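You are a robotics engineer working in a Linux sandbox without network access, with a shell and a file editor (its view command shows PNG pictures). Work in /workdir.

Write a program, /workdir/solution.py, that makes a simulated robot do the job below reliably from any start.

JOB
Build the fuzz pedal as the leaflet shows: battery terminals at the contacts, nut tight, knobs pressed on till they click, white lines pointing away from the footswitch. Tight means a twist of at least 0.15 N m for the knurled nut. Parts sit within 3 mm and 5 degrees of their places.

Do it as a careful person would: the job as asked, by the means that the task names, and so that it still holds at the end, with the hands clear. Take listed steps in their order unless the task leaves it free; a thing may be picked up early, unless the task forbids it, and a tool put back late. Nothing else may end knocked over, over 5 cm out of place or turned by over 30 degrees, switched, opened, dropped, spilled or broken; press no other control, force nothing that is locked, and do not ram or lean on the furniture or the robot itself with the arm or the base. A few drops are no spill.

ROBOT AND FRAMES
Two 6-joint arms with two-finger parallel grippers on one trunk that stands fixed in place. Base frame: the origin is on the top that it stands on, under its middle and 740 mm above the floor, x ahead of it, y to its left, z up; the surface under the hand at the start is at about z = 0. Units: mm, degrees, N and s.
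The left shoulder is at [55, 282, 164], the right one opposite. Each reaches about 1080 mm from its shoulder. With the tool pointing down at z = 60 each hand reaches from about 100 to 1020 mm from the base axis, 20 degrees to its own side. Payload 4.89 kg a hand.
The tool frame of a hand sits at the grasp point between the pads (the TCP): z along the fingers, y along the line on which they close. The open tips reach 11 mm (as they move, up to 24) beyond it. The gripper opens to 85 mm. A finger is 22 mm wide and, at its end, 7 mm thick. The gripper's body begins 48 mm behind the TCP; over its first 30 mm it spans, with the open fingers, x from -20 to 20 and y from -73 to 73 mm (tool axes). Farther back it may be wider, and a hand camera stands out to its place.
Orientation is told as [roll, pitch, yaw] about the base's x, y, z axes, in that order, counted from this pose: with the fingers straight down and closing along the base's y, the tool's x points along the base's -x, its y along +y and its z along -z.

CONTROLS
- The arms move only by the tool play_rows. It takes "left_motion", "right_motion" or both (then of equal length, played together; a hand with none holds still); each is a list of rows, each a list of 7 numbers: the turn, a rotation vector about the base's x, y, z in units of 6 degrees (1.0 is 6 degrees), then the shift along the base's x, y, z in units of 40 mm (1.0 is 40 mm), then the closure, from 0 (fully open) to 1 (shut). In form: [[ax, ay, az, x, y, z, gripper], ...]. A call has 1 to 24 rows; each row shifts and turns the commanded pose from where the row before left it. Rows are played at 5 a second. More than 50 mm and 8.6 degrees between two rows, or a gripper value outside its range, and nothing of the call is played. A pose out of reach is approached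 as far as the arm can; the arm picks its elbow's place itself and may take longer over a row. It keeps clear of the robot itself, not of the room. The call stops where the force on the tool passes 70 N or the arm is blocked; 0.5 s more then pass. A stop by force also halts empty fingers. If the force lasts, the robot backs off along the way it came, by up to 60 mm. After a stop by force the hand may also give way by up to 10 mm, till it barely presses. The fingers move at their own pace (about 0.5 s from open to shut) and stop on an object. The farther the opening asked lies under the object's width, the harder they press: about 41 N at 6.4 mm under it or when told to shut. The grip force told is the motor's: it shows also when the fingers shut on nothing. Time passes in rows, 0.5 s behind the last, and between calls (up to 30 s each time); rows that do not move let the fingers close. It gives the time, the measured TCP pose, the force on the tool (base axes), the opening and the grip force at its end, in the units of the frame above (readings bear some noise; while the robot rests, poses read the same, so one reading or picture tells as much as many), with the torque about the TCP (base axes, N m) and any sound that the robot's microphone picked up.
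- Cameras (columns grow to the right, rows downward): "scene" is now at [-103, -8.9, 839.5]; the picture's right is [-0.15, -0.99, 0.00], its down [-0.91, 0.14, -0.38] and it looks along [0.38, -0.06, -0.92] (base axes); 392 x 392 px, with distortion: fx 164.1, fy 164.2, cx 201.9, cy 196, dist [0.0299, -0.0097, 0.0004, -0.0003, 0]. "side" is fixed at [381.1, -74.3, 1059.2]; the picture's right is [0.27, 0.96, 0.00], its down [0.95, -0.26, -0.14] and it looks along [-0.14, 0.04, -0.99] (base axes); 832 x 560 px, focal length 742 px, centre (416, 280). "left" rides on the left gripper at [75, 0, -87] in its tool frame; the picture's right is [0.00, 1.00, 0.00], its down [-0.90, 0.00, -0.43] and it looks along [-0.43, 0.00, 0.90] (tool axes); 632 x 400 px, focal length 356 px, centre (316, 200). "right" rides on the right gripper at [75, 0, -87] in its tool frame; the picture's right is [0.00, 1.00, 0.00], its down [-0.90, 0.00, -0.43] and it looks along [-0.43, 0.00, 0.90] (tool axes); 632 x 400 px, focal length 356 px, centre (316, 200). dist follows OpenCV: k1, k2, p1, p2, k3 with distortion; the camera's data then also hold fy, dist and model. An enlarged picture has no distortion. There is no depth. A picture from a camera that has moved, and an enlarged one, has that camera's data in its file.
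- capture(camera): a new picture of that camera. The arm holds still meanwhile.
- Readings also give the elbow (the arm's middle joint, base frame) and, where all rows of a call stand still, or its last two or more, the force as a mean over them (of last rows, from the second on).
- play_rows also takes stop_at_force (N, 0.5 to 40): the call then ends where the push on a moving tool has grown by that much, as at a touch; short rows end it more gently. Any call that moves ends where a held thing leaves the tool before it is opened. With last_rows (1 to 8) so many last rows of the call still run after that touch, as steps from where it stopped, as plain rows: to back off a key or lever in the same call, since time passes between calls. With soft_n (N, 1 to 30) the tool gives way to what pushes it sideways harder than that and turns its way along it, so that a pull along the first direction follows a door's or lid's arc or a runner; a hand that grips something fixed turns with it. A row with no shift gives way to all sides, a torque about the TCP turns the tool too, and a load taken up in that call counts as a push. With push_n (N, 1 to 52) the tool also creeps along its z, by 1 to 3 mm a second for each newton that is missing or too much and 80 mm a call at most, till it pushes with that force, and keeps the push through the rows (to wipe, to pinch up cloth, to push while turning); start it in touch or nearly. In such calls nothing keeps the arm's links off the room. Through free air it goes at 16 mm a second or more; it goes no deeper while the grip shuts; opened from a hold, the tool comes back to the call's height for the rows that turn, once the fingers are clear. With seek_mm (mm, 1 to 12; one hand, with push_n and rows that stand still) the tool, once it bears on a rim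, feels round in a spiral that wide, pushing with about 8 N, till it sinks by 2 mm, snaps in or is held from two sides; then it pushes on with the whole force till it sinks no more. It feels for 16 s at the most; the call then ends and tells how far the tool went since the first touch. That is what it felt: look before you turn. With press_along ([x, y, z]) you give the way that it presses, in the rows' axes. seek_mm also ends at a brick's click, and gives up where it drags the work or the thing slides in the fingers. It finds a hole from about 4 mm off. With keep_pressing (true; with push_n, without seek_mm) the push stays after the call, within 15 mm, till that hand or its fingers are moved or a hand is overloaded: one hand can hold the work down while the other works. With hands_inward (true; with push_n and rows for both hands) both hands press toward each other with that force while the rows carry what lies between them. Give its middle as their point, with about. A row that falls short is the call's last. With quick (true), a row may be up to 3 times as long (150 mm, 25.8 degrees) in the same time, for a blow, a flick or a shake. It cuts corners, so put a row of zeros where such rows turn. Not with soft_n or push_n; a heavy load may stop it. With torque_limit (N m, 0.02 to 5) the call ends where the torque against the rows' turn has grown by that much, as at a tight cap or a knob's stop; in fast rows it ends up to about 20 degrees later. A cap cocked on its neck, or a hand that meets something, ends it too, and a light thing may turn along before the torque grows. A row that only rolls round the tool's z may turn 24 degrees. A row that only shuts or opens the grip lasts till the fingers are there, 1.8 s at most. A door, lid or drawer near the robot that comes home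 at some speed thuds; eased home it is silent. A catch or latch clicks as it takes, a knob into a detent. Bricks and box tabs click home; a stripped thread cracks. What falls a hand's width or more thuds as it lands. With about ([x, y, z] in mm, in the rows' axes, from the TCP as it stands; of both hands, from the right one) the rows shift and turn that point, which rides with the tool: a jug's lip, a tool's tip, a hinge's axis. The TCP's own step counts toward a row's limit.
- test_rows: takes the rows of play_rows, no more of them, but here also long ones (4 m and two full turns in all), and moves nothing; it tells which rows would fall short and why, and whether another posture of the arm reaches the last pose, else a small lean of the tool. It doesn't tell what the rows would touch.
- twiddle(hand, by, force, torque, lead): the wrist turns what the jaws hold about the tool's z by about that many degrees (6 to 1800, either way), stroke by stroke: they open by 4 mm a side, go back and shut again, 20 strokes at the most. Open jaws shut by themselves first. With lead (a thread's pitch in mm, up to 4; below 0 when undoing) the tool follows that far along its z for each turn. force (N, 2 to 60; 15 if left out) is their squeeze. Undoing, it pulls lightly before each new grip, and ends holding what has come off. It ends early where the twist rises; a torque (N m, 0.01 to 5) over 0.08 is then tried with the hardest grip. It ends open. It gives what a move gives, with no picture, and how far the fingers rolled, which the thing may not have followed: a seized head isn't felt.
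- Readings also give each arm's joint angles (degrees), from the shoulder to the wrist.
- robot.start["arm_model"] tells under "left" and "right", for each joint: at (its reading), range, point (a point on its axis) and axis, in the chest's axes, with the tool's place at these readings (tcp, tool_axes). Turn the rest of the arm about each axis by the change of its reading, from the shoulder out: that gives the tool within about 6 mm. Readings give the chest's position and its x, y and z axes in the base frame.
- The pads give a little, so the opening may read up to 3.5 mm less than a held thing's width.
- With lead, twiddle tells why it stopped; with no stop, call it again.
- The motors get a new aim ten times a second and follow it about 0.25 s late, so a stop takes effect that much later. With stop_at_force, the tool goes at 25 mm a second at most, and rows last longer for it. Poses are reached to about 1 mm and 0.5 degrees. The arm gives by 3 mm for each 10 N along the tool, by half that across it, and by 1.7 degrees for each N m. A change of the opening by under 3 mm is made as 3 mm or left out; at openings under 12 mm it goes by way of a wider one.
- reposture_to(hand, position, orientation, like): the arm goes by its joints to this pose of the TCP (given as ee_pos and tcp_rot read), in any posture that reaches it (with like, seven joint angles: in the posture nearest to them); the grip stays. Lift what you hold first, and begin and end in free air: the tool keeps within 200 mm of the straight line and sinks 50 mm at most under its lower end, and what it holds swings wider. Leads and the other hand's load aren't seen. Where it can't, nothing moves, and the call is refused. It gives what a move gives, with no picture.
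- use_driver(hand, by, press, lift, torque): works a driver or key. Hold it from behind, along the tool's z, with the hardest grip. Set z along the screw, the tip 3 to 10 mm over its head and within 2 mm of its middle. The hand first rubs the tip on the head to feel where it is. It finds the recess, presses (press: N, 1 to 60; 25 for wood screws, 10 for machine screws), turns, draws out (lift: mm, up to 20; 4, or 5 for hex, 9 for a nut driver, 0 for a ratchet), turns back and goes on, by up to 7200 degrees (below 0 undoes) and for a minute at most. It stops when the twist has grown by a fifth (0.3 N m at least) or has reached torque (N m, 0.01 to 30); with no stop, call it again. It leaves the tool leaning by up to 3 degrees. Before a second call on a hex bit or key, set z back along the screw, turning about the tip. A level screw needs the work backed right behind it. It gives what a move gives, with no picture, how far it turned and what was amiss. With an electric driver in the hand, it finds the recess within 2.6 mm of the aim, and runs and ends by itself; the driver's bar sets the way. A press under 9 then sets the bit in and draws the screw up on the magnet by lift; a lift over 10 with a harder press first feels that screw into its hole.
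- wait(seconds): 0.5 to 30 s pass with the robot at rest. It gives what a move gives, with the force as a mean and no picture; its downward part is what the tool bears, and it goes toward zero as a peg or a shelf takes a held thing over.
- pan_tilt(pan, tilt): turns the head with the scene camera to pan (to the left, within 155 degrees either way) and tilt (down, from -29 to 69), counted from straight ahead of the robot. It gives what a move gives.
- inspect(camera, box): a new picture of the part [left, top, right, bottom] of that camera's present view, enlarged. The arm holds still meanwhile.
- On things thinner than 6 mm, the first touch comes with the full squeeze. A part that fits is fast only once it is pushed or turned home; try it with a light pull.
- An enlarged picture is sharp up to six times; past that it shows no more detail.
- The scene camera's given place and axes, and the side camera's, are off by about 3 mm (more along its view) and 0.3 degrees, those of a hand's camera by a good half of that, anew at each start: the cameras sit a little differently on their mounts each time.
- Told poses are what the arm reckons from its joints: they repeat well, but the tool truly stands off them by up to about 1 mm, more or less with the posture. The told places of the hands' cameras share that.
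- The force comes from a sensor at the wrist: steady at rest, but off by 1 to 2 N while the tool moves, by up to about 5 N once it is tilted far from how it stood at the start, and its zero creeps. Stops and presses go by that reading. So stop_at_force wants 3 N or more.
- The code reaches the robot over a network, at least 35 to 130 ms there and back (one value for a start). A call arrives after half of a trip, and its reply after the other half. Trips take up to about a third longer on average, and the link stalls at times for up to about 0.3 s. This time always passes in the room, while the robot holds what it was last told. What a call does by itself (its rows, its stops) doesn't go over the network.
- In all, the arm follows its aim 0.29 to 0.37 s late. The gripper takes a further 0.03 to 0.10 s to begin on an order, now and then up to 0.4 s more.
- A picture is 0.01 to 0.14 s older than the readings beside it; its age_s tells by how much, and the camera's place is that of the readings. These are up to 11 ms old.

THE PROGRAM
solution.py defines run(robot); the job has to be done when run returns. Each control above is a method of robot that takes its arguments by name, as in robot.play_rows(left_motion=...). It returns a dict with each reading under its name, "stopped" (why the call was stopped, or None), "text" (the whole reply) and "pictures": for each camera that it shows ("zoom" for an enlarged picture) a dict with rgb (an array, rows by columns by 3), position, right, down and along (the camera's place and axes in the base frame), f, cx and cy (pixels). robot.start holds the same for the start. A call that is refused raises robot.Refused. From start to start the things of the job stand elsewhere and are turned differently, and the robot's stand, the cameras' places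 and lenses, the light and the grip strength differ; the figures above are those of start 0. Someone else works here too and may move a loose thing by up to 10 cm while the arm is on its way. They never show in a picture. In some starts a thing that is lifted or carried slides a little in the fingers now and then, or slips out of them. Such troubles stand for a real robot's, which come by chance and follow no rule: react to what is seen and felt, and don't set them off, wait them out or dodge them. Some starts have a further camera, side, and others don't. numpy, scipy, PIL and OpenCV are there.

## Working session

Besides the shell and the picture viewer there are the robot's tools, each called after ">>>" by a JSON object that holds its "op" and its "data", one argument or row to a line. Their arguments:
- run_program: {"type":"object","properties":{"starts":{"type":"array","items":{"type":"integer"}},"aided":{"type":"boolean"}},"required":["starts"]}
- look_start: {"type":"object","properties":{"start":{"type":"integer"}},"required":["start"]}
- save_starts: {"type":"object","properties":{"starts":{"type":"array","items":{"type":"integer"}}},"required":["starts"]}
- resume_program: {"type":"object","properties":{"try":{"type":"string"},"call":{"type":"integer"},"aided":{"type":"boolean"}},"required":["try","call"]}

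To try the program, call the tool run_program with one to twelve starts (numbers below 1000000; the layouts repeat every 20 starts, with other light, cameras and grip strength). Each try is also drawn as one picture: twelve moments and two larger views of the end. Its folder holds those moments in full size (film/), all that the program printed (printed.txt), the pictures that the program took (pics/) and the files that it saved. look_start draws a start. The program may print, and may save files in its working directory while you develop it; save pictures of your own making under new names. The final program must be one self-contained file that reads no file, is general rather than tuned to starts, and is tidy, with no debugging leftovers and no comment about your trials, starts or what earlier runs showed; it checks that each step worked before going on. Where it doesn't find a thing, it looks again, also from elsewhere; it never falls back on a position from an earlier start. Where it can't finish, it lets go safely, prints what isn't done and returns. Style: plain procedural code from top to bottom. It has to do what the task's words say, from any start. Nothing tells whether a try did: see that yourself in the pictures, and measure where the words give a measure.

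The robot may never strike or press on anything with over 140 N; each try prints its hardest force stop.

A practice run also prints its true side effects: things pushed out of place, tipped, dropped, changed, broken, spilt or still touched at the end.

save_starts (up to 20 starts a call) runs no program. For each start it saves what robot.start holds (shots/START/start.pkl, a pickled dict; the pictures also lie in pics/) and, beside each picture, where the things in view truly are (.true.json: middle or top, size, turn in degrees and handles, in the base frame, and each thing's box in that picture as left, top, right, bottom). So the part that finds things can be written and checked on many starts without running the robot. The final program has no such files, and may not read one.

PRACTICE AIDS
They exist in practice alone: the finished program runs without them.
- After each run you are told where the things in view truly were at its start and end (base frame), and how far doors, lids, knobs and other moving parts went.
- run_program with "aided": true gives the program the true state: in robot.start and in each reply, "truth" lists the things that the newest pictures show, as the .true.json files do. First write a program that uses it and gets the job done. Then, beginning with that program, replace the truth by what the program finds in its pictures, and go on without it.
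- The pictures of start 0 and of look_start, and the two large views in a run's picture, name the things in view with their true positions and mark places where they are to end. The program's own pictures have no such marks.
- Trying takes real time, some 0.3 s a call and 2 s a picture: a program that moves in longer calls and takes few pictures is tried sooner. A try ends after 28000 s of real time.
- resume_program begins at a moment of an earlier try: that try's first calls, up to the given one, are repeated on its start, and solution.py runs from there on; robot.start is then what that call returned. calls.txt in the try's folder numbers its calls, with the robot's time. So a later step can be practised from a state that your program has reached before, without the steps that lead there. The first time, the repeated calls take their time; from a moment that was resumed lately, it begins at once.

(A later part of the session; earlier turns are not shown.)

```bash
cd /workdir && cat src/p4_find.py
```

```text
# ---------------------------------------------------------------------------------------------
# Finding the parts and the obstacles
# ---------------------------------------------------------------------------------------------

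CELL = 3.0
CELLS = np.stack(np.meshgrid(np.arange(-60, 660, CELL), np.arange(-510, 510, CELL), indexing="ij"), -1)
LEVEL = np.eye(3)[:2]
STILL = np.zeros((1, 3))
LEAFLET_SLOPE, LEAFLET_HEIGHT = 2.75, 270

# The patch that gives a part away: its colour, its area, and its middle in the part's frame.
PATCHES = {"shell": ("red", 8000, (0, 0, 28)), "board": ("green", 3100, (0, 0, 2)), "chassis": ("pale", 7000, (0, 0, 6)),
           "battery": ("pale", 480, (0, 17, 14)), "nut": ("pale", 480, (0, 0, 8)), "knob": ("dark", 290, (0, 0, 9))}
TINTS = {"red": RED, "green": GREEN, "pale": PALE, "dark": DARK}

# The score that a part's outline must reach in a picture. It is high for those that other things look like.
ENOUGH = {"chassis": 0.5, "battery": 0.5, "board": 0.4, "shell": 0.5, "nut": 0.71, "knob": 0.71}

# How a part may lie after a fall: its turns about its x and its y axis.
LEANS = range(-45, 46, 15)
LIES = {"battery": (LEANS[1:-1], range(0, 180, 30)), "board": (LEANS, [*LEANS, 180]), "shell": (LEANS, [*LEANS, 180]),
        "nut": ([0], range(0, 91, 18)), "knob": ([0], range(0, 181, 18))}

# What shows of the round parts when they lie on their side.
SIDEWAYS = {"nut": [rod(0, 0, 11.7, 0, 9.1, 2 * GOLD)], "knob": SHAPES["knob"][:1]}

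# Where a part bears a bright mark, which tells its top from its underside.
MARKS = {"battery": (0, -7, 17.2), "knob": (0, 0, 16.4)}

# The turns of the round parts that look different.
TURNS = {"nut": [0], "knob": range(0, 360, 8)}

OVERVIEWS = [tool_pose((x, y, 340), 0, pitch) for x, y, pitch in (
    (350, 190, 0), (240, 170, 30), (330, -40, 5), (220, -170, 35), (260, -280, 20), (350, -260, 0))]
CLOSER_VIEWS = [tool_pose((x, y, 230), 0, pitch) for x, y, pitch in (
    (350, -340, 0), (260, -250, 35), (350, -110, 0), (220, -90, 35), (220, 110, 35), (350, 110, 0), (350, 300, 0), (280, 260, 35))]


def work_with(hand):
    """Makes that hand the working one: the other is folded away, and its camera is calibrated once."""
    if hand != state["hand"]:
        set_width(state["hand"], OPEN)
        if not park(state["hand"]):
            return False
        state["hand"] = hand
    if state["lens"][hand] is LENS:
        set_width(hand, OPEN)
        return any(travel(hand, tool) and calibrate(hand) for tool in OVERVIEWS[::SIDE[hand]])
    return True


def new_part(name):
    """A part has a pose on the bench if that is known, or else may have one in the hand or a seat on the pedal.

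    Once it has been handled, left_at is where a hand last had it.
    """
    return dict(name=name, solids=SHAPES[name], skin=skin(SHAPES[name]), patch=PATCHES[name],
                pose=None, in_hand=None, seat=None, left_at=None, tried=[])


def missing():
    """The loose parts whose place is not known."""
    return [part for part in state["parts"] if all(part[key] is None for key in ("pose", "in_hand", "seat"))]


def corners_of(part, pose, margin):
    low, high = part["skin"].min(0) - margin, part["skin"].max(0) + margin
    return apply(pose, (low + high) / 2 + grid(1, 1, np.diag(high - low) / 2))


def middle_of(part, pose):
    return corners_of(part, pose, 0).mean(0)


def neighbours(part, pose):
    """The solids of the other parts that stand near enough to hide some of this one."""
    return [(p["solids"], p["pose"]) for p in on_bench() if p is not part and gap(p["pose"], pose)[0] < 130]


def covered(view, bodies, margin):
    """The pixels that are covered by these pairs of solids and their pose."""
    mask = np.zeros(view["size"][::-1], np.uint8)
    for solids, pose in bodies:
        for s in solids:
            points = apply(pose, s["mid"] + grid(1, 1, np.diag(s["half"] + margin)))
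            points = points[apply(inv(view["camera"]), points)[:, 2] > 5]
            if len(points) > 2:
                cv2.fillConvexPoly(mask, cv2.convexHull(pixels(view, points).astype(np.int32)), 1)
    return mask > 0


def colours(view):
    """The pixels of each colour that matters, judged against the bench. The hand is left out."""
    sight = ~covered(view, view["own"], 1.5)
    logs = 2 * np.log(view["tone"])
    blue = logs[..., 2] - logs[..., 0]
    logs = logs - np.median(logs[sight & (blue > np.percentile(blue[sight], 80) - 0.25)], axis=0)
    blue, light = logs[..., 2] - logs[..., 0], logs.mean(2)
    green = 1.5 * (logs[..., 1] - light)
    masks = dict(any=sight, bench=(np.abs(blue) < 0.22) & (np.abs(green) < 0.15) & (light > -1.1) & (light < 0.55),
                 red=blue < -1.3, green=green > 0.3, dark=(light < -0.75) & (blue < -0.18) & (np.abs(green) < 0.2),
                 pale=((blue < -0.25) & (blue > -0.95) & (light > -0.25)) | (light > 0.6))
    return {name: mask & sight for name, mask in masks.items()}


def laid_flat(view, mask, height=0):
    """The cells of the bench that lie under these pixels, if these show things at that height."""
    spots = pixels(view, np.dstack([CELLS, np.full(CELLS.shape[:2], height)])).astype(np.float32)
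    return cv2.remap(mask.astype(np.float32), spots, None, cv2.INTER_LINEAR) > 0.5


def spread(cells, reach):
    return cv2.distanceTransform((~cells).astype(np.uint8), cv2.DIST_L2, 5) * CELL <= reach


def behind(bare):
    """The cells beyond the open bench, where the leaflets stand."""
    _, labels, stats, _ = cv2.connectedComponentsWithStats(bare.astype(np.uint8))
    bench = bare & (stats[labels, cv2.CC_STAT_AREA] > 8000 / CELL ** 2)
    return spread(~spread(bench, 60), 60) & (CELLS[..., 0] > 330)


def at_feet(places):
    """Whether these places lie at the foot of an arm or of the robot's post."""
    return np.any([norm(places - (x, y), axis=-1) < radius for x, y, radius in ((60, 420, 85), (60, -420, 85), (0, 0, 60))], axis=0)


def chart(views):
    """Maps the leaflets, and all else on the bench that is no known part."""
    seen, bare = np.zeros((2, *CELLS.shape[:2]), bool)
    for view in views:
        masks = colours(view)
        seen |= laid_flat(view, masks["any"])
        bare |= laid_flat(view, masks["any"] & (masks["bench"] | covered(view, [(p["solids"], p["pose"]) for p in on_bench()], 3)))
    tall = spread(behind(bare), 25) & ~bare
    low = cv2.morphologyEx((seen & ~bare & ~tall & ~at_feet(CELLS)).astype(np.uint8), cv2.MORPH_OPEN, np.ones((3, 3))) > 0
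    rims = CELLS[low & spread(~low, 2 * CELL)]
    state["clutter"] = np.vstack([np.c_[rims, np.full(len(rims), z)] for z in (4, 11, 18)])
    tops = np.dstack([CELLS, np.minimum(np.cumsum(tall, axis=0) * CELL * LEAFLET_SLOPE, LEAFLET_HEIGHT)])[::2, ::2][tall[::2, ::2]]
    columns = np.vstack([tops - depth * UP for depth in np.arange(0, LEAFLET_HEIGHT, 9)])
    state["leaflets"] = cKDTree(columns[columns[:, 2] > 0])


def patches(view, masks, beyond, part):
    """Patches of the part's colour and about its size, the likeliest first: their place, and how unsure it is."""
    colour, area, middle = part["patch"]
    taken = covered(view, [(p["solids"], p["pose"]) for p in on_bench()], 1.5)
    mask = cv2.morphologyEx((masks[colour] & ~taken).astype(np.uint8), cv2.MORPH_CLOSE, np.ones((3 if area < 1000 else 7,) * 2))
    ground = (masks["bench"] | taken).astype(np.float32)
    found = []
    for rim in cv2.findContours(mask, cv2.RETR_EXTERNAL, cv2.CHAIN_APPROX_SIMPLE)[0]:
        rim = cv2.convexHull(rim)[:, 0]
        hull = on_level(view, rim, middle[2])[:, :2].astype(np.float32)
        size = cv2.contourArea(hull)
        if 0.4 < size / area < 2.6 and in_picture(view, rim, 1).all():
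            place = np.array(cv2.minAreaRect(hull)[0])
            ring = place + (hull - place) * (1 + 7 / norm(hull - place, axis=1, keepdims=True))
            ring = np.linspace(ring, np.roll(ring, 1, axis=0), 4)
            ring = pixels(view, np.dstack([ring, np.full(ring.shape[:2], middle[2])])).astype(np.float32)
            alone = cv2.remap(ground, ring, None, cv2.INTER_LINEAR).mean() > (0.55 if area < 1000 else 0.2)
            if alone and not at_feet(place) and cdist([place], beyond).min(initial=99) > CELL:
                found.append((abs(np.log(size / area)), np.r_[place, middle[2]], 4 + abs(size - area) ** 0.5 / 2.5))
    return [patch[1:] for patch in sorted(found, key=lambda patch: patch[0])]


def resting(part, turn):
    """The part's pose when it is turned like that and touches the bench."""
    return raised(frame(turn=turn), -apply(frame(turn=turn), part["skin"])[:, 2].min())


def levelled(part, pose):
    """The nearest pose in which the part lies flat on the bench."""
    axis = pose[:3, np.abs(pose[2, :3]).argmax()]
    turn = Rotation.align_vectors([UP], [axis * np.sign(axis[2])])[0].as_rotvec(degrees=True)
    lie = resting(part, turn_of(frame(turn=turn) @ pose))
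    return frame((middle_of(part, pose) - middle_of(part, lie)) * (1, 1, 0)) @ lie


def toppled(pose):
    return pose[2, 2] < np.abs(pose[2, :3]).max()


def solids_of(part, pose):
    return SIDEWAYS.get(part["name"], part["solids"]) if abs(pose[2, 2]) < 0.7 else part["solids"]


def size_of(part):
    return np.ptp(part["skin"], axis=0).max()


def plain(part, pose):
    """The part's solids without its small details."""
    return [s for s in solids_of(part, pose) if s["half"].max() > size_of(part) / 18]


def leeway_of(part):
    """How a part on the bench may lie otherwise than thought. Only the board may be propped up."""
    return (5, 5, 3, 6, 6, 8) if part["name"] == "board" else (5, 5, 0.02, 0.02, 0.02, 8)


def distinct(found, count):
    """So many of the best scored poses that are turned differently."""
    chosen = []
    for score, pose in found:
        if len(chosen) < count and all(gap(pose, other)[1] > 25 for _, other in chosen):
            chosen.append((score, pose))
    return chosen


def judge(views, part, pose, blockers):
    """The score of the part's outline at this pose, which is less if much of that is out of sight.

    Views from different sides may disagree a little on where it is.
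    """
    solids, score, shown, whole = solids_of(part, pose), 0, 1e-6, 1
    for view in views:
        weight = outline(view, solids, pose, blockers)[2].sum()
        shifts = grid(1.6, 0.8, view["camera"][:3, :2].T) if len(views) > 1 else STILL
        score += weight * search([view], solids, [pose], shifts, 0.8, blockers)[0][0]
        shown += weight
        whole += outline(dict(view, own=(), centre=view["centre"] + 5000, size=view["size"] + 10000), solids, pose)[2].sum()
    return score / shown * min(1, 1.25 * shown / whole)


def best_fit(views, part, poses, leeway, step, blockers):
    """The best of the poses once each is fitted to the views, with its score. They may be off by about step."""
    reaches = (2 * step, 1.5 * step, step, 1.5, 1, 1)
    fitted = [fit(views, solids_of(part, pose), pose, leeway, blockers, reaches)[0] for _, pose in poses]
    return max(((judge(views, part, pose, blockers), pose) for pose in fitted), key=lambda found: found[0])


def recognise(hand, part, place, reach):
    """Looks closely at a patch. It gives the part's pose if that stands there."""
    radius = norm(part["skin"][:, :2] - part["patch"][2][:2], axis=1).max()
    views = [look(hand, place + grid(1, 1, LEVEL) * (radius + reach + 6))]
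    solids, blockers, step = plain(part, frame()), neighbours(part, frame(place)), np.clip(size_of(part) / 28, 1.0, 4)
    centred = frame(np.multiply(part["patch"][2], (-1, -1, 0)))
    poses = [frame((*place[:2], 0), yaw) @ centred for yaw in TURNS.get(part["name"], range(0, 360, 8))]
    found = distinct(search(views, solids, poses, grid(reach, step, LEVEL), step, blockers), 3)
    if part["name"] == "board":
        leans = [frame((0, 0, 0.55 * tilt), turn=tilt * frame(yaw=way)[:3, 0]) for tilt in (14, 28) for way in range(0, 360, 45)]
        propped = [pose @ lean for _, pose in found for lean in leans]
        found += search(views, solids, propped, grid(12, step, LEVEL), step, blockers)[:3]
    score, pose = best_fit(views, part, found, leeway_of(part), step, blockers)
    return pose if score > ENOUGH[part["name"]] else None


def scan(hand):
    """Looks in the hand's present view for the missing parts that were never handled, and gives that view."""
    view = look(hand)
    masks = colours(view)
    beyond = CELLS[behind(laid_flat(view, masks["bench"]))]
    missed = set()
    for part in missing():
        if part["name"] not in missed and part["left_at"] is None:
            for place, reach in patches(view, masks, beyond, part)[:3]:
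                part["pose"] = recognise(hand, part, place, reach)
                if part["pose"] is not None:
                    break
            else:
                missed.add(part["name"])
    return view


def survey(hand):
    """Finds the loose parts and the obstacles anew from high above."""
    views = []
    for tool in OVERVIEWS if state["aim"][hand][1, 3] > 0 else OVERVIEWS[::-1]:
        if travel(hand, tool):
            if not views:
                for part in on_bench():
                    if part is not state["pedal"] and part["left_at"] is None:
                        part["pose"] = None
            views.append(scan(hand))
    if len(views) == len(OVERVIEWS):
        chart(views)


def known(name):
    return [part for part in on_bench() if part["name"] == name]


def locate(name):
    """The parts of that name whose place is known. If there is none, it is looked for from high above, then from nearer."""
    if not known(name):
        survey(state["hand"])
    for tool in CLOSER_VIEWS:
        if not known(name) and travel(state["hand"], tool):
            scan(state["hand"])
    return known(name)


def right_way_up(views, pose, mark):
    """The pose, or that pose turned over, whichever puts the mark on the face that shows more of a bright spot.

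    A face that no view shows ranks between a blank one and a marked one.
    """
    ways, signs = (pose, pose @ frame((0, 0, mark[2]), turn=(0, 180, 0))), []
    for way in ways:
        contrasts = []
        for view in views:
            sight = apply(inv(way), view["camera"][:3, 3]) - mark
            if sight[2] > 0.33 * norm(sight):
                tone = brightness(view, apply(way, grid(4.5, 0.5, LEVEL) + mark)[None])
                contrasts.append(np.percentile(tone, 95) / np.percentile(tone, 60))
        signs.append(np.median(contrasts or 1.2))
    return ways[np.argmax(signs)]


def likeliest_lie(views, part, place):
    """The part's pose with its patch near that place, any way up, that agrees best with all of the views, with its score."""
    blockers, step, found = neighbours(part, frame(place)), np.clip(size_of(part) / 14, 1.6, 6), []
    for pitch, roll in product(*LIES[part["name"]]):
        lie = frame(turn=(pitch, 0, 0)) @ frame(turn=(0, roll, 0)) @ frame(np.negative(part["patch"][2]))
        poses = [frame(place, yaw) @ lie for yaw in range(0, 360, 15)]
        shifts = grid(6 + 2 * step, step, np.diag([1, 1, 2]))
        shifts = np.unique(np.maximum(shifts, (-99, -99, -apply(poses[0], part["skin"])[:, 2].min())), axis=0)
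        found += search(views[::len(views) // 5 + 1], plain(part, lie), poses, shifts, step, blockers)
    found.sort(key=lambda scored: -scored[0])
    score, pose = best_fit(views, part, distinct(found, 6), (8, 8, 8, 15, 15, 15), step, blockers)
    if np.all(np.less(gap(pose, levelled(part, pose)), (4.5, 4))):
        score, pose = best_fit(views, part, [(score, levelled(part, pose))], leeway_of(part), 1, blockers)
    return score, right_way_up(views, pose, MARKS[part["name"]]) if part["name"] in MARKS else pose


def study(part, place):
    """Looks at a place from all round, with the hand that can do that best. It gives the part's pose if that lies there."""
    tools = [tool_pose((*place[:2], 150), yaw) @ frame((50, 0, 0)) for yaw in range(-150, 180, 60)]
    hand = max(SIDE, key=lambda hand: sum(room(hand, [tool])[0] > 0 for tool in tools) + 2.5 * (hand == state["hand"]))
    around = place + grid(1, 1, np.eye(3)) * (12 + 0.7 * size_of(part))
    views = [look(hand, around) for tool in tools if travel(hand, tool)] if work_with(hand) else []
    score, pose = likeliest_lie(views, part, place) if len(views) > 1 else (0, None)
    return pose if score > 0.54 else None


def suspects(views, part):
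    """Places on and above the bench where the views agree on a patch of the part's colour, the likeliest first."""
    colour, area, _ = part["patch"]
    alike = [([s for s in p["solids"] if s["tint"] @ TINTS[colour] > 0.4], p["pose"]) for p in on_bench()]
    masks = [(view, colours(view), ~covered(view, alike, 1.5)) for view in views]
    from_leaflets = state["leaflets"].query(np.dstack([CELLS, np.zeros(CELLS.shape[:2])]))[0]
    heights, size, votes = np.arange(6, 85, 6), int(area ** 0.5 / CELL) | 1, []
    for height in heights:
        seen = sum(laid_flat(view, mask["any"], height) for view, mask, _ in masks)
        share = sum(laid_flat(view, mask[colour] & unknown, height) for view, mask, unknown in masks) / (seen + 0.7)
        share *= from_leaflets > 4 + 0.6 * height
        votes.append(cv2.blur(share, (size, size)) - 2.4 * cv2.blur(share, (3 * size, 3 * size)))
    spots = np.dstack([CELLS, heights[np.argmax(votes, axis=0)]])
    merit = np.max(votes, axis=0) * ~at_feet(CELLS) * np.all(np.abs(CELLS - (280, 0)) < (310, 480), axis=-1)
    if part["left_at"] is not None:
        merit /= 1 + (norm(CELLS - part["left_at"], axis=-1) / 200) ** 2
    places = []
    while merit.max() > 0.04 and len(places) < 6:
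        places.append(spots.reshape(-1, 3)[merit.argmax()])
        merit *= norm(CELLS - places[-1][:2], axis=-1) > 0.6 * size_of(part) + 10
    return places


def hunt(part, tools):
    """Looks from these tool poses for a part that may have fallen, and may lie any way up and on other things."""
    set_width(state["hand"], OPEN)
    views = [look(state["hand"]) for tool in tools if travel(state["hand"], tool)]
    places, pedal = suspects(views, part) if views else [], state["pedal"]["pose"]
    if part["name"] == "battery" and pedal is not None:
        places += list(apply(pedal, [(0, y, 22) for y in (35, 5, -25)]))
    for place in places:
        part["pose"] = study(part, place)
        if part["pose"] is not None:
            part["left_at"] = part["pose"][:2, 3]
            break
    if len(views) >= len(OVERVIEWS) and part["pose"] is not None:
        chart(views)


def along_line(view, pose):
    """A knob's pose turned to the middle of its white line, as found on a row of cuts across that."""
    across, along = np.meshgrid(np.arange(-2.5, 2.51, 0.1), np.arange(1, 6.6, 0.5))
    tone = brightness(view, apply(pose, np.dstack([across, along, np.full_like(along, 16.6)])))
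    white = np.clip((tone - tone.min(1, keepdims=True)) / (np.ptp(tone, axis=1, keepdims=True) + 1e-6), 0.3, 0.7) - 0.299
    return pose @ frame(yaw=-np.degrees(np.polyfit(along[:, 0], (white * across).sum(1) / white.sum(1), 1)[0]))


def examine(hand, part, poses, leeway, shifts=STILL):
    """Looks closely for the part near one of the poses, the likeliest first. It gives the pose that it has there, or None."""
    solids, blockers = solids_of(part, poses[0]), neighbours(part, poses[0])
    view = look(hand, corners_of(part, poses[0], np.abs(shifts).max() + 4))
    best = search([view], solids, poses, shifts, 1, blockers)[0][1]
    found = []
    for start in [poses[0], best] if max(gap(poses[0], best)) > 0.1 else [best]:
        pose, share = fit([view], solids, start, leeway, blockers, (2, 1.4, 1, 0.7, 0.7, 0.7))
        found.append((share + search([view], solids, [pose], STILL, 0.8, blockers)[0][0], share, pose))
    merit, share, pose = max(found, key=lambda fitted: fitted[0])
    if part["name"] == "knob" and not toppled(pose):
        pose = along_line(view, along_line(view, pose))
    return pose if merit > 0.95 or share > 0.75 else None


def still_there(hand, part):
    """Whether a part on the bench lies about where it is thought to. Its pose is corrected, or else forgotten."""
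    turns = [0] if toppled(part["pose"]) else TURNS.get(part["name"], [0, -5, 5, 180])
    poses = [part["pose"] @ frame(yaw=yaw) for yaw in turns]
    part["pose"] = examine(hand, part, poses, leeway_of(part), grid(8, 1, LEVEL))
    return part["pose"] is not None


def vantage(hand, part, tool):
    """A pose above the given one, and turned like it, from which the camera sees most of that part."""
    choices = []
    for x, y in [(x, y) for x in (0, -25, 25, -50, 50) for y in (0, -40, 40, -80, 80)]:
        place = part["pose"][:3, 3] + tool[:3, :3] @ (x, y, 0)
        pose = frame((*(place - tool[:3, 3])[:2], 135 - tool[2, 3])) @ tool
        shown = outline(view_from(hand, pose, state["optics"][hand]), part["solids"], part["pose"])[2].sum()
        choices.append((shown * (1 - np.hypot(x, y) / 400), pose))
    for _, pose in sorted(choices, key=lambda choice: -choice[0]):
        if min(room(hand, [pose], reading(hand, "width"), load())) > 0:
            return pose
    return raised(tool, 135 - tool[2, 3])
```

```bash
cd /workdir && cat src/p1_geom.py src/p2_motion.py
```

```text
"""Build the fuzz pedal: battery, circuit board, shell, knurled nut and three knobs.

The parts are found with the hand cameras, first by colour and then by fitting their outlines.
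Lengths are in mm, angles in degrees, forces in N, and poses are 4 x 4 matrices. The pedal's own
frame has its origin under the middle of the chassis, y away from the footswitch and z up.
"""
from itertools import product

import cv2
import numpy as np
from numpy.linalg import inv, norm
from scipy.spatial import cKDTree
from scipy.spatial.distance import cdist
from scipy.spatial.transform import Rotation


# ---------------------------------------------------------------------------------------------
# Poses and solids
# ---------------------------------------------------------------------------------------------

RED, GREEN, BLUE, NAVY, GOLD, PALE, DARK = np.array([
    (0.8, -0.45, -0.4), (-0.4, 0.8, -0.45), (-0.7, -0.5, 0.5), (0.9, -2.6, 1.7), (0.7, 0.0, -0.7), (0.8, 0.55, 0.2), (-0.65, -0.65, -0.4)])


def frame(pos=(0, 0, 0), yaw=0.0, turn=None):
    """A pose from a position and either a yaw or a rotation vector."""
    pose = np.eye(4)
    pose[:3, :3] = Rotation.from_rotvec([0, 0, yaw] if turn is None else turn, degrees=True).as_matrix()
    pose[:3, 3] = pos
    return pose


def apply(pose, points):
    return np.asarray(points, float) @ pose[:3, :3].T + pose[:3, 3]


def turn_of(pose):
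    return Rotation.from_matrix(pose[:3, :3]).as_rotvec(degrees=True)


def yaw_of(pose):
    return np.degrees(np.arctan2(pose[1, 0] - pose[0, 1], pose[0, 0] + pose[1, 1]))


def tilt_of(pose):
    return np.degrees(np.arccos(np.clip(pose[2, 2], -1, 1)))


def gap(a, b):
    """The distance and the angle between two poses."""
    return norm(a[:3, 3] - b[:3, 3]), norm(turn_of(inv(a) @ b))


def raised(pose, height):
    return frame((0, 0, height)) @ pose


def wrap(angle):
    return (angle + 180) % 360 - 180


def block(x, y, hx, hy, z0, z1, tint=PALE, corner=0.0, bevel=0.0, weight=1.0, hole=False, lid=False, foot=True):
    """An upright prism over a rounded rectangle, or a hole of that shape.

    tint is the way in which its colour stands out, and its outline counts with that weight in a
    fit. With lid, the whole rim of its near end shows in a picture; without foot, that of its far end does not.
    """
    corner = max(corner, bevel)
    count = int(corner * 1.6) + 2
    arc = (np.arange(count) + 0.5) / count * np.pi / 2
    spokes = np.c_[np.cos(arc), np.sin(arc)]
    rim, normals = [], []
    for quarter, (a, b) in enumerate([(hx, hy), (hy, hx)] * 2):
        turn = frame(yaw=90 * quarter)[:2, :2].T
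        n = int(min(2 * (b - corner) / 0.9, 40))
        side = np.c_[np.full(n, a - bevel), ((np.arange(n) + 0.5) / max(n, 1) * 2 - 1) * (b - corner)]
        rim += [side @ turn, ([a - corner, b - corner] + (corner - bevel) * spokes) @ turn]
        normals += [np.tile([1.0, 0.0], (n, 1)) @ turn, spokes @ turn]
    normals = np.vstack(normals)
    return dict(mid=np.array([x, y, (z0 + z1) / 2]), half=np.array([hx, hy, (z1 - z0) / 2]), tint=tint, corner=corner,
                bevel=bevel, weight=weight, hole=hole, lid=lid, foot=foot, rim=np.vstack(rim) + [x, y],
                normals=-normals if hole else normals, used=(np.abs(normals).max(1) > 0.9999) | (corner >= 1.5))


def rod(x, y, radius, z0, z1, tint=PALE, **looks):
    return block(x, y, radius, radius, z0, z1, tint, corner=radius, **looks)


def shifted(solids, by):
    return [dict(s, mid=s["mid"] + by, rim=s["rim"] + by[:2]) for s in solids]


def skin(solids):
    """Points over the sides of the solids, to keep clear of."""
    points = []
    for s in solids:
        if not s["hole"]:
            rim = (s["rim"] + s["bevel"] * s["normals"])[::2]
            for z in s["mid"][2] + s["half"][2] * np.linspace(1, -1, int(s["half"][2] / 4) + 2):
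                points.append(np.c_[rim, np.full(len(rim), z)])
    return np.vstack(points)


# ---------------------------------------------------------------------------------------------
# The parts
# ---------------------------------------------------------------------------------------------

SWITCH_Y = -38.0
POTS = [(0, -13), (-15, 17), (15, 17)]

SHAPES = {
    "chassis": [block(0, 0, 29, 60, 3, 5.6, corner=4, lid=True, foot=False),
                block(0, SWITCH_Y, 10, 10, 5.6, 34, BLUE, bevel=0.8, foot=False),
                rod(0, SWITCH_Y, 8.5, 34, 36.1, weight=0),
                rod(0, SWITCH_Y, 6, 36.1, 46, foot=False),
                rod(0, SWITCH_Y, 4.85, 46, 56.2, foot=False),
                rod(0, SWITCH_Y, 4, 56.2, 58, weight=0),
                block(0, -6.9, 14, 1.2, 5.6, 14.7, DARK),
                block(0, 48.9, 14, 1.2, 5.6, 14.7, DARK, weight=0.3),
                *[block(x, y, 1.2, 6.8, 5.6, 14.7, DARK) for x in (-15.2, 15.2) for y in (-1.3, 43.3)],
                *[rod(x, y, 2.86, 5.6, 24.6, GOLD, foot=False) for x in (-20, 20) for y in (-7, 49)],
                *[rod(x, y, 1.6, 24.6, 29.9, GOLD, foot=False) for x, y in ((-20, -7), (20, 49))]],
    "battery": [block(0, -7.27, 13.25, 16.97, 0, 17.2, NAVY, bevel=1),
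                block(0, 16.97, 13.25, 7.27, 0, 17.2, bevel=1),
                *[block(x, 25.5, 3.6, 1.25, 5, 12, weight=0) for x in (-6.4, 6.4)]],
    "board": [block(0, 0, 25, 33, 0, 1.6, GREEN, corner=2, lid=True, foot=False),
              *[rod(x, y, 2, 0, 1.6, -GREEN, hole=True, lid=True, foot=False) for x, y in ((-20, -28), (20, 28))],
              *[rod(x, y, 8, 1.6, 10.6, lid=True, foot=False) for x, y in POTS],
              *[rod(x, y, 3, 10.6, 27.6, foot=False) for x, y in POTS],
              *[rod(x, y, 2.4, 27.6, 29.2, weight=0) for x, y in POTS],
              *[block(x, y, 3.5, 4.5, 1.6, 6.6, tint, bevel=0.6)
                for x, y, tint in ((-17, -4, RED), (17, -4, GOLD), (17, -18, DARK))]],
    "shell": [block(0, 0, 29, 60, 0, 33, RED, corner=4, bevel=0.3, foot=False),
              rod(0, SWITCH_Y, 6.5, 30.5, 33, -RED, hole=True),
              *[rod(x, y + 21, 3.8, 30.5, 33, -RED, hole=True) for x, y in POTS]],
    "nut": [rod(0, 0, 11.6, 0, 9.2, lid=True, foot=False),
            rod(0, 0, 6.7, 0, 9.2, DARK, hole=True, lid=True, foot=False)],
    "knob": [rod(0, 0, 8.38, 0, 16.3, DARK, bevel=1),
             block(0, 3.8, 1.05, 3.8, 16.4, 16.7, lid=True, foot=False, weight=3)],
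}


# ---------------------------------------------------------------------------------------------
# The robot's body and the room to keep clear of
# ---------------------------------------------------------------------------------------------

SIDE = {"left": 1, "right": -1}
OTHER = {"left": "right", "right": "left"}
DOWN = np.diag([-1.0, 1.0, -1.0, 1.0])
UP = np.array([0.0, 0.0, 1.0])
OPEN = 85.2
RIGHT_WALL = -540

state = {}


def tool_pose(pos, yaw=0.0, pitch=0.0):
    return frame(pos, yaw) @ frame(turn=(0, pitch, 0)) @ DOWN


def tip_reach(width):
    """How far the fingertips reach beyond the TCP at this opening."""
    return np.interp(width, [0, 17, 34, 51, 68, 85], [23.6, 24.2, 23.0, 20.5, 16.6, 10.7])


def chain(a, b, radius, count):
    """Balls (x, y, z, radius) along a line."""
    return np.c_[np.linspace(a, b, count), np.full(count, radius)]


POST = np.vstack([chain((0, 0, 5), (0, 0, 45), 48, 3), chain((-5, 0, 100), (-103, 0, 760), 22, 28),
                  chain((-110, -12, 85), (58, -12, 85), 16, 12), chain((-110, 12, 85), (58, 12, 85), 16, 12),
                  chain((-103, -40, 830), (-103, 40, 830), 70, 3)])


def posture(hand, tool):
    """The arm with its elbow up for this tool pose, or None out of reach.

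    It gives the heading of the arm, the roll of its last joint, balls over its three stretches, and
    the slack that is left to the limits within which it moves well.
    """
    side, along = SIDE[hand], tool[:3, 2]
    base = np.array([60.0, 420.0 * side, 164.0])
    wrist = tool[:3, 3] - 242 * along
    dx, dy = (wrist - base)[:2]
    if np.hypot(dx, dy) < 150:
        return None
    heading = np.arctan2(dy, dx) + side * np.arcsin(134 / np.hypot(dx, dy))
    ahead = np.array([np.cos(heading), np.sin(heading), 0])
    inward = side * np.array([ahead[1], -ahead[0], 0])
    axis = side * np.cross(inward, along)
    square = norm(axis)
    axis /= square + 1e-9
    bend = wrist - 100 * axis
    out, up = (bend - base) @ ahead, bend[2] - base[2]
    span = np.hypot(out, up)
    if not 120 < span < 815:
        return None
    lift = np.arctan2(up, out) + np.arccos((425 ** 2 + span ** 2 - 392 ** 2) / (850 * span))
    elbow = base + 425 * (np.cos(lift) * ahead + np.sin(lift) * UP)
    roll = np.degrees(np.arctan2(np.cross(axis, tool[:3, 0]) @ along, -axis @ tool[:3, 0]))
    near = np.vstack([chain(base - 150 * UP, base - 130 * UP, 74, 2), chain(base - 90 * UP, base + 15 * UP, 62, 4),
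                      chain(base + 50 * inward, base + 158 * inward, 64, 4),
                      chain(base + 138 * inward, elbow + 138 * inward, 54, 12)])
    middle = np.vstack([chain(elbow + 158 * inward, elbow, 64, 5),
                        chain(elbow + 7 * inward, bend - 127 * inward, 45, 12)])
    far = np.vstack([chain(bend - 145 * inward, bend, 44, 6), chain(bend - 18 * axis, wrist, 44, 5),
                     chain(wrist - 18 * along, wrist + 130 * along, 42, 6)])
    slack = 4 * min(np.hypot(dx, dy) - 165, 100 * (square - 0.3), span - 135, 805 - span, 166 - abs(roll))
    return dict(heading=np.degrees(heading), roll=roll, near=near, middle=middle, far=far, slack=slack)


def hand_balls(width):
    """Balls over the gripper's body with its camera, and over its fingers, in the tool frame."""
    tip, y = tip_reach(width), width / 2
    body = [chain((50, 0, -108), (50, 0, -108), 14, 1), chain((82, -6, -101), (82, 6, -101), 24, 2)]
    fingers = []
    for s in (-1, 1):
        knuckle = (0, s * (43 + 0.12 * width), -68)
        body += [chain((0, 0, -68), knuckle, 22, 3), chain(knuckle, (0, s * (y + 10), tip - 50), 17, 4)]
        body += [chain((x, s * (y + 24), tip - 50), np.add(knuckle, (x, 8 * s, 0)), 8, 4) for x in (-7, 7)]
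        fingers += [chain((-7.8, s * (y + 3.5), tip - z), (7.8, s * (y + 3.5), tip - z), 3.7, 5) for z in (3.7, 9, 16, 26)]
        fingers += [chain((0, s * (y + 7), tip - 18), (0, s * (y + 8), tip - 34), 7, 3)]
    return np.vstack(body), np.vstack(fingers)


def placed(pose, balls):
    return np.c_[apply(pose, balls[:, :3]), balls[:, 3]]


def apart(a, b):
    return (cdist(a[:, :3], b[:, :3]) - a[:, 3:] - b[:, 3]).min()


def whole_arm(hand, tool):
    arm = posture(hand, tool)
    return np.vstack([arm["near"], arm["middle"], arm["far"], placed(tool, np.vstack(hand_balls(OPEN)))])


def room(hand, tools, width=OPEN, load=None, without=None):
    """The least room to spare over these tool poses: for the arm, and from the things on the bench.

    load holds points of a held part in the tool frame; without is a part that does not count.
    """
    body, fingers = hand_balls(width)
    gripper = np.vstack([body, fingers])
    if load is not None:
        gripper = np.vstack([gripper, np.c_[load, np.zeros(len(load))]])
    other = whole_arm(OTHER[hand], state["aim"][OTHER[hand]] if hand == state["hand"] else parking(OTHER[hand]))
    arm_room, grippers, forearms = np.inf, [], []
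    for tool in tools:
        arm = posture(hand, tool)
        if arm is None:
            return -np.inf, -np.inf
        own = placed(tool, gripper)
        every = np.vstack([arm["near"], arm["middle"], arm["far"], own])
        arm_room = min(arm_room, arm["slack"], apart(own, arm["near"]) - 25, apart(arm["far"], arm["near"]) - 30,
                       apart(every, POST) - 12, apart(every, other) - 20,
                       (every[:, 1] - every[:, 3]).min() - RIGHT_WALL, (placed(tool, body) @ [0, 0, 1, -1]).min() - 8,
                       (arm["far"] @ [0, 0, 1, -1]).min() - 40)
        grippers.append(own)
        forearms += [arm["middle"], arm["far"]]
    grippers = np.vstack(grippers)
    front = np.vstack([grippers, *forearms])
    margins = front[:, 3] + np.minimum(front[:, 2] / 4, 10)
    arm_room = min(arm_room, (state["leaflets"].query(front[:, :3], distance_upper_bound=110)[0] - margins).min())
    low = grippers[grippers[:, 2] < 110]
    if len(low) == 0:
        return arm_room, 50.0
    return arm_room, (cdist(low[:, :3], things(without, low[:, :2])) - low[:, 3:]).min(initial=50.0)


def on_bench():
    """The parts on the bench whose place is known."""
    return [part for part in state["parts"] if part["pose"] is not None]


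def things(without=None, around=None):
    """Points over all that is known to lie on the bench, or over as much of it as is near these places."""
    points = np.vstack([state["clutter"], *[apply(p["pose"], p["skin"]) for p in on_bench() if p is not without]])
    if around is not None:
        points = points[cKDTree(around).query(points[:, :2], distance_upper_bound=45)[0] < 45]
    return points


def glide(hand, start, goal, step=38.0):
    """Poses along the straight line to the goal, turning the way round that the last joint allows."""
    ends = [posture(hand, pose) or dict(roll=0, heading=0) for pose in (start, goal)]
    yaws = [yaw_of(pose @ DOWN) for pose in (start, goal)]
    leans = [turn_of(pose @ DOWN @ frame(yaw=-yaw)) for pose, yaw in zip((start, goal), yaws)]
    turn = ends[1]["roll"] + ends[1]["heading"] - ends[0]["roll"] - ends[0]["heading"]
    turn += wrap(yaws[1] - yaws[0] - turn)
    shift = goal[:3, 3] - start[:3, 3]
    count = int(max(norm(shift) / step, (abs(turn) + norm(leans[1] - leans[0])) / 8)) + 1
    return [frame(start[:3, 3] + s * shift, turn=leans[0] + s * (leans[1] - leans[0])) @ frame(yaw=yaws[0] + s * turn) @ DOWN
            for s in np.arange(1, count + 1) / count]


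def routes(hand, start, goal, width, load):
    """Clear ways from start to goal, as lists of corner poses: up, across and down, the simplest first.

    A way may come about as near to things as its ends do, but the arm must have room at the goal.
    """
    at_start, at_goal = (room(hand, [pose], width, load) for pose in (start, goal))
    if at_goal[0] < -3:
        return
    needed = np.min([(0, 6), at_start, at_goal], axis=0) - 2
    hanging = 0 if load is None else max(-(load @ pose[2, :3]).min() for pose in (start, goal))
    for height in (TRAVEL + max(0, hanging - 35), 200, 340):
        first, last = (raised(pose, max(0, height - pose[2, 3])) for pose in (start, goal))
        choices = [[first, last]]
        for x, y in ((290, 0), (330, 260 * SIDE[hand]), (330, -150 * SIDE[hand]), (420, 0), (210, 0)):
            hub_first, hub_last = first.copy(), last.copy()
            hub_first[:2, 3] = hub_last[:2, 3] = x, y
            choices += [[first, hub_last, last], [first, hub_first, last], [first, hub_first, hub_last, last]]
        for choice in choices:
            corners = [start]
            for pose in choice + [goal]:
                if max(gap(corners[-1], pose)) > 0.01:
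                    corners.append(pose)
            if all(np.all(room(hand, glide(hand, a, b, 25), width, load) >= needed) for a, b in zip(corners, corners[1:])):
                yield corners
    if start is not ALOFT and goal is not ALOFT:
        for onward, upward in zip(routes(hand, ALOFT, goal, width, load), routes(hand, start, ALOFT, width, load)):
            yield upward + onward[1:]


# ---------------------------------------------------------------------------------------------
# Moving
# ---------------------------------------------------------------------------------------------

TRAVEL = 105.0
ALOFT = tool_pose((330, -40, 340))


def call(control, **arguments):
    reply = getattr(state["robot"], control)(**arguments)
    if "left_ee_pos" in reply:
        state["reading"] = reply
        state["clicks"] += "snap" in reply["text"]
    return reply


def reading(hand, name):
    return np.array(state["reading"][f"{hand}_{name}"], float)


def measured(hand):
    turn = Rotation.from_euler("xyz", reading(hand, "tcp_rot"), degrees=True).as_rotvec(degrees=True)
    return frame(reading(hand, "ee_pos"), turn=turn) @ DOWN


def rows_for(hand, poses):
    closure = float(np.clip(1 - state["width"][hand] / OPEN, 0, 1))
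    poses = [state["aim"][hand], *poses]
    return [[*map(float, turn_of(b @ inv(a)) / 6), *map(float, (b[:3, 3] - a[:3, 3]) / 40), closure]
            for a, b in zip(poses, poses[1:])]


def play(hand, poses, give=0, **options):
    """Moves the tool through the poses, and tells whether it was not stopped on its way.

    give is how far the tool may be held back by what it touches.
    """
    for i in range(0, len(poses), 24):
        reply = call("play_rows", **{hand + "_motion": rows_for(hand, poses[i:i + 24])}, **options)
        aim, now = poses[i:i + 24][-1], measured(hand)
        short = max(gap(aim, now)) > 2.5 + give
        if reply["stopped"] or short or "push_n" in options:
            aim = now
        elif not give:
            aim = frame(0.7 * aim[:3, 3] + 0.3 * now[:3, 3], turn=0.3 * turn_of(now @ inv(aim))) @ frame(turn=turn_of(aim))
        state["aim"][hand] = aim
        if reply["stopped"] or (short and "push_n" not in options):
            return False
    return True


def move(hand, goal, step=38.0, **options):
    return play(hand, glide(hand, state["aim"][hand], goal, step), **options)


def set_width(hand, width):
    state["width"][hand] = width
    play(hand, [state["aim"][hand]], give=10)


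def in_reach(hand, corners):
    """Whether the robot itself finds nothing in the way of a walk through these poses."""
    poses = [state["aim"][hand]]
    for corner in corners:
        poses += glide(hand, poses[-1], corner, 1000)[::-8][::-1]
    return len(poses) <= 25 and "fall short" not in call("test_rows", **{hand + "_motion": rows_for(hand, poses[1:])})["text"]


def load():
    """Points over the part in the hand, in the tool frame."""
    return apply(state["held"]["in_hand"], state["held"]["skin"][::3]) if state["held"] else None


def travel(hand, goal, then=()):
    """Takes the tool to the goal by a clear route, if the poses in then can be reached from there."""
    for tried, corners in enumerate(routes(hand, state["aim"][hand], goal, max(state["width"][hand], reading(hand, "width")), load())):
        if in_reach(hand, [*corners[1:], *then] or corners):
            return play(hand, [pose for a, b in zip(corners, corners[1:]) for pose in glide(hand, a, b)])
        if tried == 3:
            break
    return False


def parking(hand):
    return tool_pose((45, 180 * SIDE[hand], 705), -60 * SIDE[hand])


def park(hand):
    """Folds the arm up over its shoulder, which leaves the whole bench to the other one."""
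    if gap(state["aim"][hand], parking(hand))[0] > 8:
        travel(hand, parking(hand))
    return gap(state["aim"][hand], parking(hand))[0] <= 8
```

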